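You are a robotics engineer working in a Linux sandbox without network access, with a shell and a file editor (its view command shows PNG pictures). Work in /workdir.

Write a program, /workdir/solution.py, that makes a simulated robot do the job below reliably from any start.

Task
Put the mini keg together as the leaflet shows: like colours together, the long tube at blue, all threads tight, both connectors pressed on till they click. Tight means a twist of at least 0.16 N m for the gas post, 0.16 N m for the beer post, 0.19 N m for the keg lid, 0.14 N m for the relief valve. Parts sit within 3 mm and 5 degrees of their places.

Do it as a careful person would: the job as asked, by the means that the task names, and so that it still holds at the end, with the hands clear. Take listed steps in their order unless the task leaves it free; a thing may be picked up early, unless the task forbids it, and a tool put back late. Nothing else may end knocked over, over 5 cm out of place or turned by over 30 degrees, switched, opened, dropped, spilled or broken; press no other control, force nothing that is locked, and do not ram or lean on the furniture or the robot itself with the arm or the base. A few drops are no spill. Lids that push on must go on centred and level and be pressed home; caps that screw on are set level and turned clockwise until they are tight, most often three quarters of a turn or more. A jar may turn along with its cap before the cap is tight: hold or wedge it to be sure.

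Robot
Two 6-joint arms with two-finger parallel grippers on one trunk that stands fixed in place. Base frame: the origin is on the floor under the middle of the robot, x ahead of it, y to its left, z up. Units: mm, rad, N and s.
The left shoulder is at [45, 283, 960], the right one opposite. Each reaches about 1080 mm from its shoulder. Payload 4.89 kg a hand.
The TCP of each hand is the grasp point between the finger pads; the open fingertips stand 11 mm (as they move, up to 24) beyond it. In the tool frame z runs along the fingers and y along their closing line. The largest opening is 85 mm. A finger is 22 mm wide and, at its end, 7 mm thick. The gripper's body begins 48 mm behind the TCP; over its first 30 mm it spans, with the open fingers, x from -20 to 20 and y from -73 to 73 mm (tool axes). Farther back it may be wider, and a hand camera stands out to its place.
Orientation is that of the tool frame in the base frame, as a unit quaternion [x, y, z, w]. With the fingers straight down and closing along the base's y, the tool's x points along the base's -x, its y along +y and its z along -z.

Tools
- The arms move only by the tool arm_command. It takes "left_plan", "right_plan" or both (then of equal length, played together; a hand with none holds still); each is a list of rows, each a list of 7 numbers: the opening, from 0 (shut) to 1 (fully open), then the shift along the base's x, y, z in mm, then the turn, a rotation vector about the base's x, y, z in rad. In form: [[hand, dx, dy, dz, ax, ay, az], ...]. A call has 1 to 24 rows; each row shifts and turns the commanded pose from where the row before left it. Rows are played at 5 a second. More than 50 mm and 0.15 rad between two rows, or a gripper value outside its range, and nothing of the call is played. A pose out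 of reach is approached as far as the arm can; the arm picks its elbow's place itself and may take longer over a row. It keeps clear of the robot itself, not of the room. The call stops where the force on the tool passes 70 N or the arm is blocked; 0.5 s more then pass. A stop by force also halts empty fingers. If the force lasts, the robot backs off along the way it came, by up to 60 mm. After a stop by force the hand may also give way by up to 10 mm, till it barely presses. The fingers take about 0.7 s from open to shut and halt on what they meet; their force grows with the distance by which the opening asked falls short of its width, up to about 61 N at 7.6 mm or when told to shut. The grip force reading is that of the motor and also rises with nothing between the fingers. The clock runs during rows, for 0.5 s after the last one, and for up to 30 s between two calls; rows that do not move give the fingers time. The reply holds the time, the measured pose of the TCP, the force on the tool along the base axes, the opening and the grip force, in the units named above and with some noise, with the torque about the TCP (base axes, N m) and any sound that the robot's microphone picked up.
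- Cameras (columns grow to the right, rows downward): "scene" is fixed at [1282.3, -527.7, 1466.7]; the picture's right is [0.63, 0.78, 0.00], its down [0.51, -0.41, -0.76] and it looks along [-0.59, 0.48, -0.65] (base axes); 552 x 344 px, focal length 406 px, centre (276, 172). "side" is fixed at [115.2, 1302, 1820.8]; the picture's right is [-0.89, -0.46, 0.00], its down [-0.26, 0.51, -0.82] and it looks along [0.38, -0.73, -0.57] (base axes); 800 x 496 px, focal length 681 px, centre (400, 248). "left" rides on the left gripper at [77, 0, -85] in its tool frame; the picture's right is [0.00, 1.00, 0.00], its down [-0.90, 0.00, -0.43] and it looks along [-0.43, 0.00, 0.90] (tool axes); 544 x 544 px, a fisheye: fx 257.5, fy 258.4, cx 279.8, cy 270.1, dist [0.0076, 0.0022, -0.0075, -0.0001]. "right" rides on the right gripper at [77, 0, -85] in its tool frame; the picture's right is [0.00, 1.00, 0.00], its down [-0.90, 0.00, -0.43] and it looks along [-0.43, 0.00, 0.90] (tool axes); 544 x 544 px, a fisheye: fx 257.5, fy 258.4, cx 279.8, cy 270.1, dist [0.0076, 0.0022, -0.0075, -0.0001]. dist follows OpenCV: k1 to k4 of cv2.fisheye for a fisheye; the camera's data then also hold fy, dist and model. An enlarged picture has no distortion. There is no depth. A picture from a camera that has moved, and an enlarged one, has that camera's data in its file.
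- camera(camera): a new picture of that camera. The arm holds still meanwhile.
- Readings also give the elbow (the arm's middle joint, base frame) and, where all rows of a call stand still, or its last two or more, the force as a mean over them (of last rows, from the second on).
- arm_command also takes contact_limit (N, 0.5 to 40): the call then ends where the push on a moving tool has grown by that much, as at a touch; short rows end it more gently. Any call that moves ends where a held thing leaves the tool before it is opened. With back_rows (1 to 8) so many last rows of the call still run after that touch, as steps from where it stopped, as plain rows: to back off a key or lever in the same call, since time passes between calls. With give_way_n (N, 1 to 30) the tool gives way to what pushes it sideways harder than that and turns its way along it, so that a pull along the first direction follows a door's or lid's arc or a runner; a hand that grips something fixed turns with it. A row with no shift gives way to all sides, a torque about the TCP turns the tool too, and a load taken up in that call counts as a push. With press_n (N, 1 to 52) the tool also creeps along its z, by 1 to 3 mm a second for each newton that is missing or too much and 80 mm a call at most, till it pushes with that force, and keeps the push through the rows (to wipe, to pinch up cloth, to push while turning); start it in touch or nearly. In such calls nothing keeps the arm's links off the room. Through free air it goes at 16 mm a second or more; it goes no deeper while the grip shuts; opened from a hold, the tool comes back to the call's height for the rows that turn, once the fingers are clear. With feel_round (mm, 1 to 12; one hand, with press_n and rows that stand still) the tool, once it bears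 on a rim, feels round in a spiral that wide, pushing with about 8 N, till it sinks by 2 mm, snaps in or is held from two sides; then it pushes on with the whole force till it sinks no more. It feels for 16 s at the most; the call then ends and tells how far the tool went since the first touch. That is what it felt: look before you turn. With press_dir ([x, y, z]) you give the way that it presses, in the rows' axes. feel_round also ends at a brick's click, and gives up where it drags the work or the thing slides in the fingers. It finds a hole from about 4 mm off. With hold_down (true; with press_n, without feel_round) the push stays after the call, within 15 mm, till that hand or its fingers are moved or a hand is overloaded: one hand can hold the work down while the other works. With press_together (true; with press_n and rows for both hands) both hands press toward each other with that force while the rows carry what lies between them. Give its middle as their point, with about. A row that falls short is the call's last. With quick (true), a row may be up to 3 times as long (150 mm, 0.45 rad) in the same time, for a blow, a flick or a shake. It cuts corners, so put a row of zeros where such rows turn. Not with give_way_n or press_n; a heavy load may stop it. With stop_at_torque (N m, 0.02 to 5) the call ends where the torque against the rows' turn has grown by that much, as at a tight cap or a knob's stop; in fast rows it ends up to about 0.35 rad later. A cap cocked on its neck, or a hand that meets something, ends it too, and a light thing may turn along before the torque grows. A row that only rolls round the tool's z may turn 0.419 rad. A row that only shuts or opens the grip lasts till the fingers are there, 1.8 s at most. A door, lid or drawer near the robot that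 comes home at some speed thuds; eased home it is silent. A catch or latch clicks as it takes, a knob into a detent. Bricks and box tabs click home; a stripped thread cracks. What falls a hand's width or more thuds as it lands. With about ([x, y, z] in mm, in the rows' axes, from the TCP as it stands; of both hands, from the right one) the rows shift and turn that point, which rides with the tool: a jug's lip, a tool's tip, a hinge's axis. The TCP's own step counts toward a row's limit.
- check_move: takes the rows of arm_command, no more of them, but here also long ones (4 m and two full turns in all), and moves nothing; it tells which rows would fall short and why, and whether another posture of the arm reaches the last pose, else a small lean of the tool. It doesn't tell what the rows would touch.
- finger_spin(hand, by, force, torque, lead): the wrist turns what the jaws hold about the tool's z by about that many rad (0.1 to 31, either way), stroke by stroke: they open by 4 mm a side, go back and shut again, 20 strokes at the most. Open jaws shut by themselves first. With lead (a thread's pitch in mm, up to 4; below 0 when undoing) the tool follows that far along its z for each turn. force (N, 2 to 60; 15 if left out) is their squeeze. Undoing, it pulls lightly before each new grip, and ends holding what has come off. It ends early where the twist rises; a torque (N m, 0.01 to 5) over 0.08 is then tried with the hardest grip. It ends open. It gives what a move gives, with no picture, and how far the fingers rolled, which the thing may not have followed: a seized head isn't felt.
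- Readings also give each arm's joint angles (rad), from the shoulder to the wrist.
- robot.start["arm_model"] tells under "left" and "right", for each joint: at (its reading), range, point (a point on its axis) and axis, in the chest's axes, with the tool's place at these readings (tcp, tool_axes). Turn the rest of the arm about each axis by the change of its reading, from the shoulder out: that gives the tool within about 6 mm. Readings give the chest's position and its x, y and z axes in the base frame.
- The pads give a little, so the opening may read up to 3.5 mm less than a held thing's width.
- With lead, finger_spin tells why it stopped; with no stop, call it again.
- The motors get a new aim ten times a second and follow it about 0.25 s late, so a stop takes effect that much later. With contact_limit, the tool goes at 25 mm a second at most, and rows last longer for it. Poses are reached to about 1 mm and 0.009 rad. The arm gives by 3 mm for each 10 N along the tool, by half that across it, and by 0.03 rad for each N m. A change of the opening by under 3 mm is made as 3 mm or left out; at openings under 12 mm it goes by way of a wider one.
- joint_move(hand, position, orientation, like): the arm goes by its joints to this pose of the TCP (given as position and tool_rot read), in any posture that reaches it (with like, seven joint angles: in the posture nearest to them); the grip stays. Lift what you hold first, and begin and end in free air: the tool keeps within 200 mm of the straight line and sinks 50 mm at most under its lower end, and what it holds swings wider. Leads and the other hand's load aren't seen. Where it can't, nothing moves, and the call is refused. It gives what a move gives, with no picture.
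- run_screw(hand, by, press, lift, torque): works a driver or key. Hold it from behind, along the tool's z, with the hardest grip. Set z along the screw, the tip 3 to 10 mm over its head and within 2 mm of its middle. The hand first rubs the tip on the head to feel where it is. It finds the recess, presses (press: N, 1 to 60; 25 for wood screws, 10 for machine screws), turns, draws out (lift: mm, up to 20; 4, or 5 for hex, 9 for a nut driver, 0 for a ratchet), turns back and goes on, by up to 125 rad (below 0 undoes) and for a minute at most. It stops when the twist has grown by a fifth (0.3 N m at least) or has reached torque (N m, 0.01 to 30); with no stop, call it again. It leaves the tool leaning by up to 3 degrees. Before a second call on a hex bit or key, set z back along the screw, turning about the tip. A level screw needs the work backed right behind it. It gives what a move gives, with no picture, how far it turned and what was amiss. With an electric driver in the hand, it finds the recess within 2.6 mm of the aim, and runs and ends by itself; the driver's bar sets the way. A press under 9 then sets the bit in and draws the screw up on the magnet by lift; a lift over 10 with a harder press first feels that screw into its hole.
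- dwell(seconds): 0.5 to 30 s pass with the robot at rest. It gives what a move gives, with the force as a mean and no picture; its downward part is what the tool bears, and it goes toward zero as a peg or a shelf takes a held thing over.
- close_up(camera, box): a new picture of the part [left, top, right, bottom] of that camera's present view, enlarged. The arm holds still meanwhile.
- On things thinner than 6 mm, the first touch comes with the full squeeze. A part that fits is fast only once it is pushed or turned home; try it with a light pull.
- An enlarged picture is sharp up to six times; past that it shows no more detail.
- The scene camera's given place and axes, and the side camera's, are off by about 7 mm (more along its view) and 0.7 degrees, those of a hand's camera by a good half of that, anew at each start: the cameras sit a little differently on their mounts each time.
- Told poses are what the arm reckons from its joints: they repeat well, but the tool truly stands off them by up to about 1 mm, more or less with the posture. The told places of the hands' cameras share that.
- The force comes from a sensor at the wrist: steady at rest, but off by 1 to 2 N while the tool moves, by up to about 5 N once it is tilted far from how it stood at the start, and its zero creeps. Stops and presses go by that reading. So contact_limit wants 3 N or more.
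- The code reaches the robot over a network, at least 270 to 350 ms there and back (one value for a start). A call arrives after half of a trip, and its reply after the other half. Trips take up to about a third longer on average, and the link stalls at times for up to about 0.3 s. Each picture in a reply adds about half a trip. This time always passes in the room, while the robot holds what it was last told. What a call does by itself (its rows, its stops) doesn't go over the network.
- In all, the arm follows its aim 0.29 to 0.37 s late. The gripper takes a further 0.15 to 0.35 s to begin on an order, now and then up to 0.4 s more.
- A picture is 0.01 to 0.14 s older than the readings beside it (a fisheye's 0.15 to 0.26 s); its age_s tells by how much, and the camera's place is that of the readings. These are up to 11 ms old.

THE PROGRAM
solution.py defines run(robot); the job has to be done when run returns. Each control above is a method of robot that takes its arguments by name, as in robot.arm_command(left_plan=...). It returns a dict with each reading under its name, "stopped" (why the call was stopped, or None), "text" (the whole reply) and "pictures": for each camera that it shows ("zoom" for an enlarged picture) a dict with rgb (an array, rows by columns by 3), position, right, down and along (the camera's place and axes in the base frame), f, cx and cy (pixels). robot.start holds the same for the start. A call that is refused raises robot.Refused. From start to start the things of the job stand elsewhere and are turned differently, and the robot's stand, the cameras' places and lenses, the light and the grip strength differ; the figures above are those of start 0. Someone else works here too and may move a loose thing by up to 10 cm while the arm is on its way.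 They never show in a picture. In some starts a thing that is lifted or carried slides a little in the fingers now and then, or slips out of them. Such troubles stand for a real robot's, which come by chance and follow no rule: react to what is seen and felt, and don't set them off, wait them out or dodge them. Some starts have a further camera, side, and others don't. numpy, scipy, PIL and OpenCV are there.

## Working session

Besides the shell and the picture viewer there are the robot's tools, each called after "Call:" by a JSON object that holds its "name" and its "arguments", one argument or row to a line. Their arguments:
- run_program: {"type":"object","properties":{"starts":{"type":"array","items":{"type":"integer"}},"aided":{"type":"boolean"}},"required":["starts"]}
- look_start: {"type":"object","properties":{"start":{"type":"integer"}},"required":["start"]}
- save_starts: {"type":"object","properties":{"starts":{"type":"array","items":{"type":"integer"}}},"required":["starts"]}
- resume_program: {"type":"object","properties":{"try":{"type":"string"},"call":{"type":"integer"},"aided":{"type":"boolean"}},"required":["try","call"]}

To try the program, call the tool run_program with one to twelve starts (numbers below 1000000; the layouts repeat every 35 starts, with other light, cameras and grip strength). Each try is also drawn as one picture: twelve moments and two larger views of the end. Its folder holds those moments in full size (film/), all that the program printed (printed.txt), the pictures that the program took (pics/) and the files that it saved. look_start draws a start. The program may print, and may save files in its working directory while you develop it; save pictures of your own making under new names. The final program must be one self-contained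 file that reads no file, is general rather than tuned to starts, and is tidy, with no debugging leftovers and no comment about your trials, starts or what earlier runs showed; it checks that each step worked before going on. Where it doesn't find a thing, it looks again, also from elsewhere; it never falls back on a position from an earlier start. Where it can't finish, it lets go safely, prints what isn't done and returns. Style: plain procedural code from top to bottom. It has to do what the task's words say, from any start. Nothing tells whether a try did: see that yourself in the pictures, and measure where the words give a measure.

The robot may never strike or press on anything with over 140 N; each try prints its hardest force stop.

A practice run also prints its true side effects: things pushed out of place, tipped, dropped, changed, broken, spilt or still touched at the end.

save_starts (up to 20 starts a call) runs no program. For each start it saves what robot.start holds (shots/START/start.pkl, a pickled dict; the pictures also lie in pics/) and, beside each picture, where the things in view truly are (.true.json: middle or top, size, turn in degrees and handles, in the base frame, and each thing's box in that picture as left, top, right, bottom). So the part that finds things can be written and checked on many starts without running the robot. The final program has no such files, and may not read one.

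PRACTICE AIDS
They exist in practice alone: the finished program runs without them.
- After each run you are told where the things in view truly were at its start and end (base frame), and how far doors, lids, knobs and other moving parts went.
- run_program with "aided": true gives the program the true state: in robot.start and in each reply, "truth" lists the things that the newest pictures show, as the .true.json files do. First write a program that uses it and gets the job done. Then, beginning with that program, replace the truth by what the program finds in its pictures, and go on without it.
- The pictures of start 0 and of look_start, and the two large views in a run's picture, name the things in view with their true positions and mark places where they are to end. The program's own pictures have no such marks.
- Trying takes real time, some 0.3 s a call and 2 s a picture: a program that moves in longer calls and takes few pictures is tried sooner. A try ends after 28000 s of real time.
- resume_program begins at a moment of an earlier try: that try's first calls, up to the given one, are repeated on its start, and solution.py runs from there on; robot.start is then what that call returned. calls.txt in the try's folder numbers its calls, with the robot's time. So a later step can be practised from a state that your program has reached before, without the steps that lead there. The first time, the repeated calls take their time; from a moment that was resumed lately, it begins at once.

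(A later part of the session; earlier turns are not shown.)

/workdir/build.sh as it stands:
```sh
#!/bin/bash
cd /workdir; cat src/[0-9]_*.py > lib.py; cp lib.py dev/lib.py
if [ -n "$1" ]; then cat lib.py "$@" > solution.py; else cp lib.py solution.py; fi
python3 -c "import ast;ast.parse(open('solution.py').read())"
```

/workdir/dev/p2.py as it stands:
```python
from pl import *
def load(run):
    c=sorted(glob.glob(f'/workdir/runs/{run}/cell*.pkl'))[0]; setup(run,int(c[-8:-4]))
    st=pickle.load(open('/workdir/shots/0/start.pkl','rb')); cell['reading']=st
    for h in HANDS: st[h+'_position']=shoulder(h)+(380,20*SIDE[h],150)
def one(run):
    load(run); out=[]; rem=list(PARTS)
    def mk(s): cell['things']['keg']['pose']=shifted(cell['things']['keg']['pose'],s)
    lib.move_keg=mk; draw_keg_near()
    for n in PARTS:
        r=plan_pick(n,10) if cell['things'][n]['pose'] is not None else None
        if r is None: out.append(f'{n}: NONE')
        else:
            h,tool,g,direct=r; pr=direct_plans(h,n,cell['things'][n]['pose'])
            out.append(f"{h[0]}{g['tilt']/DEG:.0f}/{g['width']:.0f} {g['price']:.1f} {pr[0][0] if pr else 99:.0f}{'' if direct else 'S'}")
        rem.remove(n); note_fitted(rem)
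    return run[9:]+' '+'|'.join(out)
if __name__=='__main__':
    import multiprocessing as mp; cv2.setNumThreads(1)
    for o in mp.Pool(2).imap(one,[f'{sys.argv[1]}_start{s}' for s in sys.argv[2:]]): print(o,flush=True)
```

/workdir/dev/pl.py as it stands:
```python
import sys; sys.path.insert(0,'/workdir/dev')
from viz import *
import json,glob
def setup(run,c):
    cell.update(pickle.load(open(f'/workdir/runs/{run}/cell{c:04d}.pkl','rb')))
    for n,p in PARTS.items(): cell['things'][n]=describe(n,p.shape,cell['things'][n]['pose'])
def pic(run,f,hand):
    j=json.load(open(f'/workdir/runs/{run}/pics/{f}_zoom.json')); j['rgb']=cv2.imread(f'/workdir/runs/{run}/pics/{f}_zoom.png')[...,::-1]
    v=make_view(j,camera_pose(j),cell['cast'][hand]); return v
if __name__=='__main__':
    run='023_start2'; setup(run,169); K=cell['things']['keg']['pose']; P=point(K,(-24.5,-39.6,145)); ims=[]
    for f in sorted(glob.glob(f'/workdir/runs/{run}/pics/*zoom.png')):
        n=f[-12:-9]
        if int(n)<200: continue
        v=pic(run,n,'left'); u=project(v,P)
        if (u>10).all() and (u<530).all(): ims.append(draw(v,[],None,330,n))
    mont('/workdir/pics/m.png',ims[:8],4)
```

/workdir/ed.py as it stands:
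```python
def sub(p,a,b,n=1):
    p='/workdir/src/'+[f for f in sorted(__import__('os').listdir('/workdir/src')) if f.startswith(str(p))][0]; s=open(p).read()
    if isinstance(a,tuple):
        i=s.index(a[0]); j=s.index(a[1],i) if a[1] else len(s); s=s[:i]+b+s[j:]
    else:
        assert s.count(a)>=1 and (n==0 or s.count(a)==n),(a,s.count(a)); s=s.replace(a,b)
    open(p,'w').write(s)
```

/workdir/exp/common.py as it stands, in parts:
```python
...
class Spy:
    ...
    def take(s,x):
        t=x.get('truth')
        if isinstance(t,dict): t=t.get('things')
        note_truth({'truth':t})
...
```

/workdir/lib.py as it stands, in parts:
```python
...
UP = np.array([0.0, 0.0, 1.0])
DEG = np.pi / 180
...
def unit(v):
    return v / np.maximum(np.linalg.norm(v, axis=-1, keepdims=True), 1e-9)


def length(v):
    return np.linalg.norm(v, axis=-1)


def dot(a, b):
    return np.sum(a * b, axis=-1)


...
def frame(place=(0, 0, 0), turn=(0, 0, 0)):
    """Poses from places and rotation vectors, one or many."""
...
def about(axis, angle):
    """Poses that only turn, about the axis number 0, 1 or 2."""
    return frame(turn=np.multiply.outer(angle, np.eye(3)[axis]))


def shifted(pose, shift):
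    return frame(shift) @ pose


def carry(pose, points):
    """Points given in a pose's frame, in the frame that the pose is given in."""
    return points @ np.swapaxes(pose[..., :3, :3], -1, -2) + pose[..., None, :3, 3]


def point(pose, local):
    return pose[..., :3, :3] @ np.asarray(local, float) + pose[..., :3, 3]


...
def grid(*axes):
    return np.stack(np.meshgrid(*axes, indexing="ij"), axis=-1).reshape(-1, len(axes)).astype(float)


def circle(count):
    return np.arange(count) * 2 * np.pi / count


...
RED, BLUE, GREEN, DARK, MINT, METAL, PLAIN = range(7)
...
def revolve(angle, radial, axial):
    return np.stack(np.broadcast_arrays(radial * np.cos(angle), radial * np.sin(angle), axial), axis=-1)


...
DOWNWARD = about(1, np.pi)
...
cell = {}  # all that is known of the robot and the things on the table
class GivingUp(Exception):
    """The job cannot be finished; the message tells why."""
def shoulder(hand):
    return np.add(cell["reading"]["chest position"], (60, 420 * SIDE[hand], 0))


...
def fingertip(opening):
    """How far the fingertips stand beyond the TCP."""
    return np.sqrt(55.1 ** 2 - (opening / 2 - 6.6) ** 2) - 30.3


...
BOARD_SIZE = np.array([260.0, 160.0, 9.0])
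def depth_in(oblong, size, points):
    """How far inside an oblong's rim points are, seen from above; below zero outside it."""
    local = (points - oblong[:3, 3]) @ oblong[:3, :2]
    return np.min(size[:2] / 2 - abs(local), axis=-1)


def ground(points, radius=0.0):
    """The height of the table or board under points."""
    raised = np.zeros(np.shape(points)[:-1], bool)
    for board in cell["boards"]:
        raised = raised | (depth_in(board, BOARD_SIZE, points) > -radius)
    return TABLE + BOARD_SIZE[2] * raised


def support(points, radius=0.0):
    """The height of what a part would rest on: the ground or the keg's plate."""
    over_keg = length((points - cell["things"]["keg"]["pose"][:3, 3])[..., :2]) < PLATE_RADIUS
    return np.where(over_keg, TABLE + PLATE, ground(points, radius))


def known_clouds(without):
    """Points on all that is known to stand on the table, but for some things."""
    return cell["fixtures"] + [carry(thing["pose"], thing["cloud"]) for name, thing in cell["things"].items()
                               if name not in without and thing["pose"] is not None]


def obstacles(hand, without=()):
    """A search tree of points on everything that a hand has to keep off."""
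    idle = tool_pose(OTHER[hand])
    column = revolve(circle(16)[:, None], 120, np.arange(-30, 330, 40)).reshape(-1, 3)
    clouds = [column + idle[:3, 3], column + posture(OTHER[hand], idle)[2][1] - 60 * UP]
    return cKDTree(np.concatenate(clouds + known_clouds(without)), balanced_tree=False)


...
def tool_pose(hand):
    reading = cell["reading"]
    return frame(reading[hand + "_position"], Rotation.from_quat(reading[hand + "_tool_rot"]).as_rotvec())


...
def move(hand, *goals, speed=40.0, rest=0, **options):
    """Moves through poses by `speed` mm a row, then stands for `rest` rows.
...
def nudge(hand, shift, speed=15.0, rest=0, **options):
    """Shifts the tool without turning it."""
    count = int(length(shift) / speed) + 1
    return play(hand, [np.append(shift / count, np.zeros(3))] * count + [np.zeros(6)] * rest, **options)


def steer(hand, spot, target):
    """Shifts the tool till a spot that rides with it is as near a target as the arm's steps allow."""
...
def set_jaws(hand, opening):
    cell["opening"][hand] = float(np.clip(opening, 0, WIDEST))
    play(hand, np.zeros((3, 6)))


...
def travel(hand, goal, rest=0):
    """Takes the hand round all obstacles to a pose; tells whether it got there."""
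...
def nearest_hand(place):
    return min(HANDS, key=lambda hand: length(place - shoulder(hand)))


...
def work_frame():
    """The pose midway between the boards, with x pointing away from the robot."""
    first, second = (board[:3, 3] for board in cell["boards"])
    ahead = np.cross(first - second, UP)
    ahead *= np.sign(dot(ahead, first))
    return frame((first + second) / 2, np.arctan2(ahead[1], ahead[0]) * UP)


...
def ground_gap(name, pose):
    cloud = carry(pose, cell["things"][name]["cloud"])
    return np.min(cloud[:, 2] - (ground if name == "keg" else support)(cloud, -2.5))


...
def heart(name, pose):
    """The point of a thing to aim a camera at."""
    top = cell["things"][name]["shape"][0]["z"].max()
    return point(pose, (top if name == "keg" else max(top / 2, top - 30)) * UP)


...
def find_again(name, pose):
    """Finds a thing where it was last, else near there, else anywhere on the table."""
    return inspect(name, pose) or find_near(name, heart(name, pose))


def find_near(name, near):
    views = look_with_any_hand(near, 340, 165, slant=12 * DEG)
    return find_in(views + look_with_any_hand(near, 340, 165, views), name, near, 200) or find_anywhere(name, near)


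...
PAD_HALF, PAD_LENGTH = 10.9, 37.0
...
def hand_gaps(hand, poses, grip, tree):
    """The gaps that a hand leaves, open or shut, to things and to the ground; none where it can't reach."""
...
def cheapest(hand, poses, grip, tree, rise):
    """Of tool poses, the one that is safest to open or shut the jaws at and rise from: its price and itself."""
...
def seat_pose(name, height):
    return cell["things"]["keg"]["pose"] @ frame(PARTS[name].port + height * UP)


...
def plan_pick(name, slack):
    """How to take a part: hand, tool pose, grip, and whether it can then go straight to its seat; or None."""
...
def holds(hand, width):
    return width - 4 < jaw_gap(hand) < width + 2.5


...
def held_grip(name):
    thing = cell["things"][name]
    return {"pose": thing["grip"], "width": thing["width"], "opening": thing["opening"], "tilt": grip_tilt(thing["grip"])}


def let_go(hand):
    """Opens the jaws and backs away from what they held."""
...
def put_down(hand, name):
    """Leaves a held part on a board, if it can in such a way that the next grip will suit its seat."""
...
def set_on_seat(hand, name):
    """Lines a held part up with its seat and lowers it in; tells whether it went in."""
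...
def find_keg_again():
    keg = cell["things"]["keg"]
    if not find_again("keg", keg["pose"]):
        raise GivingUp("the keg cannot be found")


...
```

```bash
cd /workdir && export OMP_NUM_THREADS=1 OPENBLAS_NUM_THREADS=1 && cat > /tmp/e.py <<'E'
import sys; sys.path.insert(0,'/workdir')
from ed import sub
sub(6,'DEPTH = 0.3\n',''); sub(6,'DEPTH *','0.3 *')
sub(6,'''    One camera hardly tells distance, so the part is moved little along the line of sight.''','''    One camera hardly tells distance, or the lean of so short a thing as a poppet, so these are changed little.''')
sub(1,'17, 13.5, 10.7','17, 15, 10.7',2)
sub(3,'"failed": [], "not at": []}','"failed": [], "not at": [], "put at": []}')
sub(4,'''                thing["pose"] = shifted(pose, -np.clip(ground_gap(name, pose), -3, 3) * (name != "keg") * UP)
''','''                thing["pose"] = pose if name == "keg" else at_rest(name, pose)
''')
sub(4,'''def inspect(''','''def at_rest(name, pose):
    """A part's measured pose, set right on what it rests on."""
    axis, middle = pose[:3, 2], heart(name, pose)
    if name.endswith("poppet") and abs(axis[2]) < 0.15:
        pose = frame(middle, np.cross(axis, unit(axis * (1, 1, 0)))) @ frame(-middle) @ pose
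    return shifted(pose, -np.clip(ground_gap(name, pose), -3, 3) * UP)


def inspect(''')
sub(4,'"lid": [(0, 0, METAL)]','"lid": [(0, 0, METAL)]')
sub(5,'''    prices = 0.4 * np.maximum(length(spots - shoulder(hand)) - 760, 0) - np.minimum(room, 90) - 0.2 * np.minimum(keg_room, 280)
''','''    prices = 0.4 * np.maximum(abs(length(spots - shoulder(hand)) - 640) - 120, 0) - np.minimum(room, 90) - 0.2 * np.minimum(keg_room, 280)
    for earlier in cell["things"][name]["put at"]:
        prices += 30 * (length(spots - earlier) < 40)
''')
sub(6,'''            let_go(hand)
        if not cell["held"] or''','''            let_go(hand)
            thing["put at"].append(heart(name, thing["pose"]))
        if not cell["held"] or''')
sub(6,'''    grip = held_grip(name)
    anyhow''','''    thing, grip = cell["things"][name], held_grip(name)
    anyhow''')
sub(6,('''    if move(hand, near, speed=5''','''    set_jaws(hand, grip["width"] - 9)'''),'''    tips = fingertip(grip["width"]) * UP
    if move(hand, near, speed=5, contact_limit=8) or steer(hand, tips, point(tool, tips)) > 2:
        move(hand, start, speed=15)
        return False
''')
sub(3,('def steer','def set_jaws'),'''def steer(hand, spot, target):
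    """Shifts the tool till a spot that rides with it is as near a target as the arm's steps allow; gives the miss."""
    for tolerance in (0.4, 0.55, 0.7, 0.8, np.inf):
        miss = target - point(tool_pose(hand), spot)
        if length(miss[:2]) < tolerance and abs(miss[2]) < tolerance + 0.15:
            break
        if nudge(hand, miss, speed=5, rest=1, contact_limit=10):
            break
    return length(miss)


''')
sub(8,'(15, 30, 42, 52)','(15, 28, 38, 45, 52)')
sub(9,('def locate','def reshape_keg'),'''def neighbours(name, spot, reach):
    """The other loose parts that were last seen within reach of a spot, nearest first."""
    gaps = {other: length(carry(thing["pose"], thing["cloud"]) - spot).min() for other, thing in cell["things"].items()
            if other not in (name, "keg") and thing["pose"] is not None}
    return [other for other in sorted(gaps, key=gaps.get) if gaps[other] < reach]


def check_neighbours(name, spot):
    for other in neighbours(name, spot, 180):
        find_again(other, cell["things"][other]["pose"])


def locate(name):
    """Makes sure of where a loose part lies."""
    thing = cell["things"][name]
    spot = thing.get("lost at", work_frame()[:3, 3]) if thing["pose"] is None else heart(name, thing["pose"])
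    found = find_near(name, spot) if thing["pose"] is None else find_again(name, thing["pose"])
    if not found:
        find_keg_again()
        check_neighbours(name, spot)
        thing["not at"].clear()
        found = find_near(name, spot + (25, 25, 0))
    if not found:
        raise GivingUp(f"the {name} cannot be found")


def note_lost(name, pose):
    spot = heart(name, pose)
    cell["things"][name].update({"pose": None, "lost at": np.append(spot[:2], support(spot))})


def set_aside(name):
    """Puts the held part down; tells whether it has rather left the hand over its seat."""
    thing, hand = cell["things"][name], cell["holder"]
    if holds(hand, thing["width"]):
        put_down(hand, name)
    if cell["held"]:
        print("  DROPPED")  # DEBUG
        cell["held"], thing["pose"] = None, tool_pose(hand) @ thing["grip"]
        if length((thing["pose"] - seat_pose(name, 0))[:2, 3]) < 30:
            return True
        note_lost(name, thing["pose"])
    return False


def make_room(name):
    """Frees a part that no hand can grip: takes away a part that lies against it, or else pushes it into the open."""
    for other in neighbours(name, heart(name, cell["things"][name]["pose"]), 45):
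        plan = find_again(other, cell["things"][other]["pose"]) and plan_pick(other, 10)
        print("  MAKE ROOM", other, bool(plan))  # DEBUG
        if plan:
            take(other, *plan[:3])
            if cell["held"]:
                set_aside(other)
            return
    if not shove(name):
        raise GivingUp(f"the {name} lies where no hand can grip it")


def deliver(name):
    """One attempt to bring a part from where it lies onto its seat; tells whether to look for it there.

    A post that did not go on is first put down again, as it may have upset its poppet.
    """
    thing = cell["things"][name]
    print(name, cell["robot"].n, cell["reading"]["time_s"])  # DEBUG
    tries = 2 if thing["kind"] != "post" else 0 if thing["askew"] else 1
    if not thing["askew"]:
        locate(name)
    plan = plan_pick(name, 10) or plan_pick(name, 4)
    if plan is None:
        make_room(name)
        return thing["askew"]
    hand, tool, grip, suits = plan
    print("  plan", hand, round(grip["tilt"] / DEG), grip["width"], round(grip["price"], 1), suits)  # DEBUG
    taken = take(name, hand, tool, grip)
    if not taken:
        print("  TAKE FAILED")  # DEBUG
        thing["failed"].append((hand, grip["tilt"]))
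    if not cell["held"]:
        check_neighbours(name, heart(name, thing["pose"]))
        return thing["askew"]
    thing["askew"] = False
    for _ in range(tries if taken and suits else 0):
        if holds(hand, thing["width"]) and set_on_seat(hand, name):
            let_go(hand)
            return True
        print("  SET FAILED")  # DEBUG
    return set_aside(name)


''')
sub(6,'def take(hand, name, tool, grip)','def take(name, hand, tool, grip)')
sub(6,'''def move_keg(''','''def shove(name):
    """Pushes a part some way along the ground with the shut fingers, to where it has most room; tells whether it could."""
    thing = cell["things"][name]
    cloud, middle = carry(thing["pose"], thing["cloud"]), heart(name, thing["pose"])
    hand = nearest_hand(middle)
    tree, others, shut = obstacles(hand), obstacles(hand, [name]), {"width": 0, "opening": 0}
    yaws, tilts = grid(circle(4), (0, 0.6)).T
    options = []
    for angle, rise in itertools.product(circle(24), (2, 5, 11)):
        way = revolve(angle, 1, 0)
        path = cloud[::4] + np.arange(6, 37, 6)[:, None, None] * way
        spot = middle * (1, 1, 0) + (dot(cloud - middle, way).min() - 18) * way + (cloud[:, 2].min() + rise) * UP
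        tools = frame(spot + np.outer(PAD_HALF * tilts, UP)) @ about(2, angle + yaws) @ DOWNWARD @ about(1, tilts) @ frame(-fingertip(0) * UP)
        tools = tools[hand_gaps(hand, shifted(tools, 40 * way), shut, others)[0] > 1]
        if len(tools) and spot[2] < cloud[:, 2].max() - 3 and np.all(path[..., 2] > support(path) - 3):
            room = min(others.query(path[-1])[0].min(), 40) - 20 * np.any(path[-1, :, 2] < ground(path[-1], 10) - 3)
            price, tool = cheapest(hand, tools, shut, tree, 45)
            options.append((price - 0.2 * room + 0.003 * length(spot - shoulder(hand) + 80 * way), tool, way))
    price, tool, way = min(options, key=lambda option: option[0], default=(np.inf, None, None))
    print("  SHOVE", name, price, way)  # DEBUG
    cell["opening"][hand] = 0
    if price == np.inf or not travel(hand, shifted(tool, 45 * UP), rest=4):
        return False
    if not nudge(hand, -45 * UP, speed=5, contact_limit=6):
        nudge(hand, 40 * way, speed=3, contact_limit=8)
    nudge(hand, 45 * UP - 3 * way)
    return True


def move_keg(''')
E
python3 /tmp/e.py && ./build.sh exp/common.py && cat > dev/p4.py <<'E'
# random resting poses of dropped parts: is there a plan or a shove?
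from p2 import *
import io,contextlib
def one(a):
    run,seed=a; load(run); rng=np.random.default_rng(seed)
    n=rng.choice(['gas poppet','gas poppet','short tube','long tube','gas post','valve','gas connector','lid']); th=cell['things'][n]
    tilt={'lid':160}.get(n,90); mode=rng.choice(['edge','keg','free'])
    for _ in range(5000):
        yaw=rng.uniform(0,6.28); b=cell['boards'][rng.integers(2)]
        if mode=='edge' and rng.random()<.6: yaw=np.arctan2(b[1,0],b[0,0])+np.pi*rng.integers(2)
        P=frame(point(work_frame(),(rng.uniform(-200,200),rng.uniform(-420,420),10)),yaw*UP)@about(1,tilt*DEG); c=carry(P,th['cloud'])
        g=ground(c); P=shifted(P,(g.min()-c[:,2].min())*UP); c=carry(P,th['cloud'])
        kg=length((c-cell['things']['keg']['pose'][:3,3])[:,:2]).min()-87; eg=-max(depth_in(x,BOARD_SIZE,c).max() for x in cell['boards'])
        if np.ptp(g)>0 or kg<0 or (mode=='keg' and kg>3) or (mode=='edge' and not 0<eg<2): continue
        if cKDTree(np.concatenate(known_clouds([n,'keg']))).query(c)[0].min()>1: break
    th['pose']=P; t=time.time(); r=plan_pick(n,10) or plan_pick(n,4)
    lib.travel=lambda *a,**k:True; lib.nudge=lambda *a,**k:None
    with contextlib.redirect_stdout(io.StringIO()): res=('direct' if r[3] else 'stage') if r else 'shove' if shove(n) else 'STUCK'
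    return (str(n),str(mode),res,run[9:],seed,round(time.time()-t))
if __name__=='__main__':
    import multiprocessing as mp,collections; cv2.setNumThreads(1)
    R=mp.Pool(2).map(one,[(f'031_start{24+i%11}',i) for i in range(int(sys.argv[1]))],1)
    for k,v in sorted(collections.Counter(r[:3] for r in R).items()): print(*k,v,end='; ')
    print([r for r in R if r[2]=='STUCK' or r[5]>100])
E
cd dev; time timeout 570 python3 p4.py 60
```

```text
gas connector edge direct 2; gas connector edge stage 1; gas connector free direct 2; gas connector keg direct 1; gas connector keg shove 2; gas connector keg stage 1; gas poppet edge shove 1; gas poppet edge stage 2; gas poppet free direct 7; gas poppet keg STUCK 2; gas poppet keg direct 1; gas poppet keg stage 1; gas post edge direct 3; gas post free direct 3; gas post keg direct 2; gas post keg stage 1; lid edge stage 3; lid free stage 3; lid keg stage 6; long tube edge direct 2; long tube free direct 1; long tube free stage 1; long tube keg direct 1; long tube keg stage 1; short tube edge STUCK 1; short tube free STUCK 1; short tube free direct 1; valve edge direct 1; valve edge stage 1; valve free direct 4; valve free stage 1; [('gas poppet', 'keg', 'STUCK', '26', 35, 3), ('gas poppet', 'keg', 'STUCK', '29', 49, 3), ('short tube', 'edge', 'STUCK', '34', 54, 3), ('short tube', 'free', 'STUCK', '25', 56, 3)]
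real	1m7.995s
user	2m7.026s
sys	0m0.128s
```

```bash
cd /workdir && ls && wc -l src/*.py exp/common.py
```

```text
build.sh
dev
ed.py
exp
kept.py
kn.py
lg.sh
lib.py
mont.py
pics
runs
seg.sh
shots
sm.sh
solution.py
src
start0
summ.py
summ2.py
tw.sh
   261 src/1_base.py
   159 src/2_fit.py
   355 src/3_robot.py
   409 src/4_find.py
   163 src/5_plan.py
   257 src/6_handle.py
   161 src/7_seat.py
   101 src/8_fasten.py
   236 src/9_run.py
    66 exp/common.py
  2168 total
```

```bash
cd /workdir && cat src/9_run.py
```

```text
# ---------------------------------------------------------------- the job

STEPS = (("short tube", "long tube"), ("gas poppet", "beer poppet"), ("gas post", "beer post"),
         ("lid",), ("valve",), ("gas connector",), ("beer connector",))


def neighbours(name, spot, reach):
    """The other loose parts that were last seen within reach of a spot, nearest first."""
    gaps = {other: length(carry(thing["pose"], thing["cloud"]) - spot).min() for other, thing in cell["things"].items()
            if other not in (name, "keg") and thing["pose"] is not None}
    return [other for other in sorted(gaps, key=gaps.get) if gaps[other] < reach]


def check_neighbours(name, spot):
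    for other in neighbours(name, spot, 180):
        find_again(other, cell["things"][other]["pose"])


def locate(name):
    """Makes sure of where a loose part lies."""
    thing = cell["things"][name]
    spot = thing.get("lost at", work_frame()[:3, 3]) if thing["pose"] is None else heart(name, thing["pose"])
    found = find_near(name, spot) if thing["pose"] is None else find_again(name, thing["pose"])
    if not found:
        find_keg_again()
        check_neighbours(name, spot)
        thing["not at"].clear()
        found = find_near(name, spot + (25, 25, 0))
    if not found:
        raise GivingUp(f"the {name} cannot be found")


def note_lost(name, pose):
    spot = heart(name, pose)
    cell["things"][name].update({"pose": None, "lost at": np.append(spot[:2], support(spot))})


def set_aside(name):
    """Puts the held part down; tells whether it has rather left the hand over its seat."""
    thing, hand = cell["things"][name], cell["holder"]
    if holds(hand, thing["width"]):
        put_down(hand, name)
    if cell["held"]:
        print("  DROPPED")  # DEBUG
        cell["held"], thing["pose"] = None, tool_pose(hand) @ thing["grip"]
        if length((thing["pose"] - seat_pose(name, 0))[:2, 3]) < 30:
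            return True
        note_lost(name, thing["pose"])
    return False


def make_room(name):
    """Frees a part that no hand can grip: takes away a part that lies against it, or else pushes it into the open."""
    for other in neighbours(name, heart(name, cell["things"][name]["pose"]), 45):
        plan = find_again(other, cell["things"][other]["pose"]) and plan_pick(other, 10)
        print("  MAKE ROOM", other, bool(plan))  # DEBUG
        if plan:
            take(other, *plan[:3])
            if cell["held"]:
                set_aside(other)
            return
    if not shove(name):
        raise GivingUp(f"the {name} lies where no hand can grip it")


def deliver(name):
    """One attempt to bring a part from where it lies onto its seat; tells whether to look for it there.

    A post that did not go on is first put down again, as it may have upset its poppet.
    """
    thing = cell["things"][name]
    print(name, cell["robot"].n, cell["reading"]["time_s"])  # DEBUG
    tries = 2 if thing["kind"] != "post" else 0 if thing["askew"] else 1
    if not thing["askew"]:
        locate(name)
    plan = plan_pick(name, 10) or plan_pick(name, 4)
    if plan is None:
        make_room(name)
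        return thing["askew"]
    hand, tool, grip, suits = plan
    print("  plan", hand, round(grip["tilt"] / DEG), grip["width"], round(grip["price"], 1), suits)  # DEBUG
    taken = take(name, hand, tool, grip)
    if not taken:
        print("  TAKE FAILED")  # DEBUG
        thing["failed"].append((hand, grip["tilt"]))
    if not cell["held"]:
        check_neighbours(name, heart(name, thing["pose"]))
        return thing["askew"]
    thing["askew"] = False
    for _ in range(tries if taken and suits else 0):
        if holds(hand, thing["width"]) and set_on_seat(hand, name):
            let_go(hand)
            return True
        print("  SET FAILED")  # DEBUG
    return set_aside(name)


def reshape_keg():
    shape = keg_shape()
    for name, (height, yaw) in cell["fitted"].items():
        on_keg = frame(PARTS[name].port + height * UP, yaw * UP)
        shape += [dict(body, pose=on_keg @ body["pose"]) for body in PARTS[name].shape]
    cell["things"]["keg"] = describe("keg", shape, cell["things"]["keg"]["pose"])


def attach(name, height, yaw):
    """Counts a part on its seat as a piece of the keg."""
    cell["fitted"][name] = height, yaw
    cell["things"][name]["pose"] = None
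    reshape_keg()


def detach(name):
    """Counts a part on its seat as a thing of its own; gives its height and its yaw."""
    height, yaw = cell["fitted"].pop(name)
    cell["things"][name]["pose"] = seat_pose(name, height) @ about(2, yaw)
    reshape_keg()
    return height, yaw


def check_seat(name, lowest, leans=()):
    """Looks for a part on its seat, down to some height; gives its height, its offset, its lean and its yaw, or None."""
    port, last = PARTS[name].port, inverse(seat_pose(name, 0)) @ cell["things"][name]["pose"]
    heights = np.arange(lowest, max(last[2, 3], lowest + 3) + 1, 3)
    trials = [frame(port + (lowest + 4) * UP, revolve(circle(8), angle, 0)) for angle in leans] + [frame(port + np.outer(heights, UP))]
    pose = see_on_seat(name, np.concatenate(trials) @ about(2, turn_between(np.eye(4), last)[2]), frame(port + lowest * UP))
    if pose is None:
        return None
    return pose[2, 3] - PLATE, length((heart(name, pose) - port)[:2]), lean(pose), turn_between(np.eye(4), pose)[2]


def rests_squarely(name):
    """Tells whether a part rests squarely on its seat, and notes how it is."""
    thing, part = cell["things"][name], PARTS[name]
    seen = check_seat(name, part.loose, () if thing["kind"] == "tube" else (10 * DEG, 22 * DEG))
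    if not seen:
        print("  NOT SEEN", name)  # DEBUG
        thing["askew"] = False
        note_lost(name, seat_pose(name, 0))
        return False
    height, offset, tilt, yaw = seen
    thing["askew"] = height > part.safe or offset > 3.5 or tilt > 9 * DEG
    thing["askew"] and print("  ASKEW", name)  # DEBUG
    if not thing["askew"]:
        attach(name, part.loose if abs(height - part.loose) < 1.8 else height, yaw)
    return not thing["askew"]


def bring(name):
    """Brings a part onto its seat; before a post goes on, sees that its poppet still stands."""
    thing, poppet = cell["things"][name], name.replace("post", "poppet")
    for _ in range(12):
        if not thing["askew"]:
            draw_keg_near()
            if thing["kind"] == "post":
                detach(poppet)
                if not rests_squarely(poppet):
                    bring(poppet)
        if deliver(name) and rests_squarely(name):
            save_cell(cell["robot"])  # DEBUG
            return
    raise GivingUp(f"the {name} could not be set on its seat")


def fasten(name):
    """Screws, presses or pushes a part home, and sees that it is there."""
    kind, part = cell["things"][name]["kind"], PARTS[name]
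    height, yaw = detach(name)
    fast, tilt = kind in ("tube", "poppet"), 0
    for attempt in itertools.count():
        if fast and height < part.home + 1.8 and tilt < 4 * DEG and (kind != "connector" or abs(yaw) < 3.5 * DEG):
            break
        if attempt == 5:
            raise GivingUp(f"the {name} could not be brought home")
        if kind in THREADS:
            fast = screw_down(name, loose=height > part.home + 1.8)
        elif kind == "connector":
            fast = press_on(name, yaw) or fast
        else:
            push_home(name)
        seen = check_seat(name, part.home) or check_seat(name, part.home)
        if not seen:
            raise GivingUp(f"the {name} is no longer seen on its seat")
        height, _, tilt, yaw = seen
    attach(name, part.home, 0)


def assemble(remaining):
    """Fits the parts in the leaflet's order, striking each off the list once it is home."""
    for hand in HANDS:
        park(hand)
        if not calibrate(hand):
            nudge(hand, np.array([60.0, 0, 0]))
            calibrate(hand)
    if not find_everything():
        raise GivingUp("the keg and the boards cannot be found")
    save_cell(cell["robot"])  # DEBUG
    keg_place = cell["things"]["keg"]["pose"][:3, 3].copy()
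    for step in STEPS:
        for name in step:
            bring(name)
        for name in step:
            fasten(name)
            remaining.remove(name)
            print("DONE", name)  # DEBUG
        save_cell(cell["robot"])  # DEBUG
    for _ in range(3):
        way_back = (keg_place - cell["things"]["keg"]["pose"][:3, 3]) * (1, 1, 0)
        if length(way_back) > 40:
            move_keg(way_back - 12 * unit(way_back))


def clear_hands():
    """Puts down what is still held and takes both hands away."""
    if cell["held"]:
        try:
            put_down(cell["holder"], cell["held"])
        except GivingUp:
            nudge(cell["holder"], -400 * UP, speed=5, contact_limit=4)
            let_go(cell["holder"])
    cell["held"] = None
    for hand in HANDS:
        park(hand)


def run(robot):
    set_up(robot)
    remaining = list(PARTS)
    try:
        assemble(remaining)
        print("The keg is put together.")
    except (GivingUp, robot.Refused) as trouble:
        print(f"Stopped: {trouble}. Not done: {', '.join(remaining) or 'putting the keg back'}.")
    clear_hands()
```

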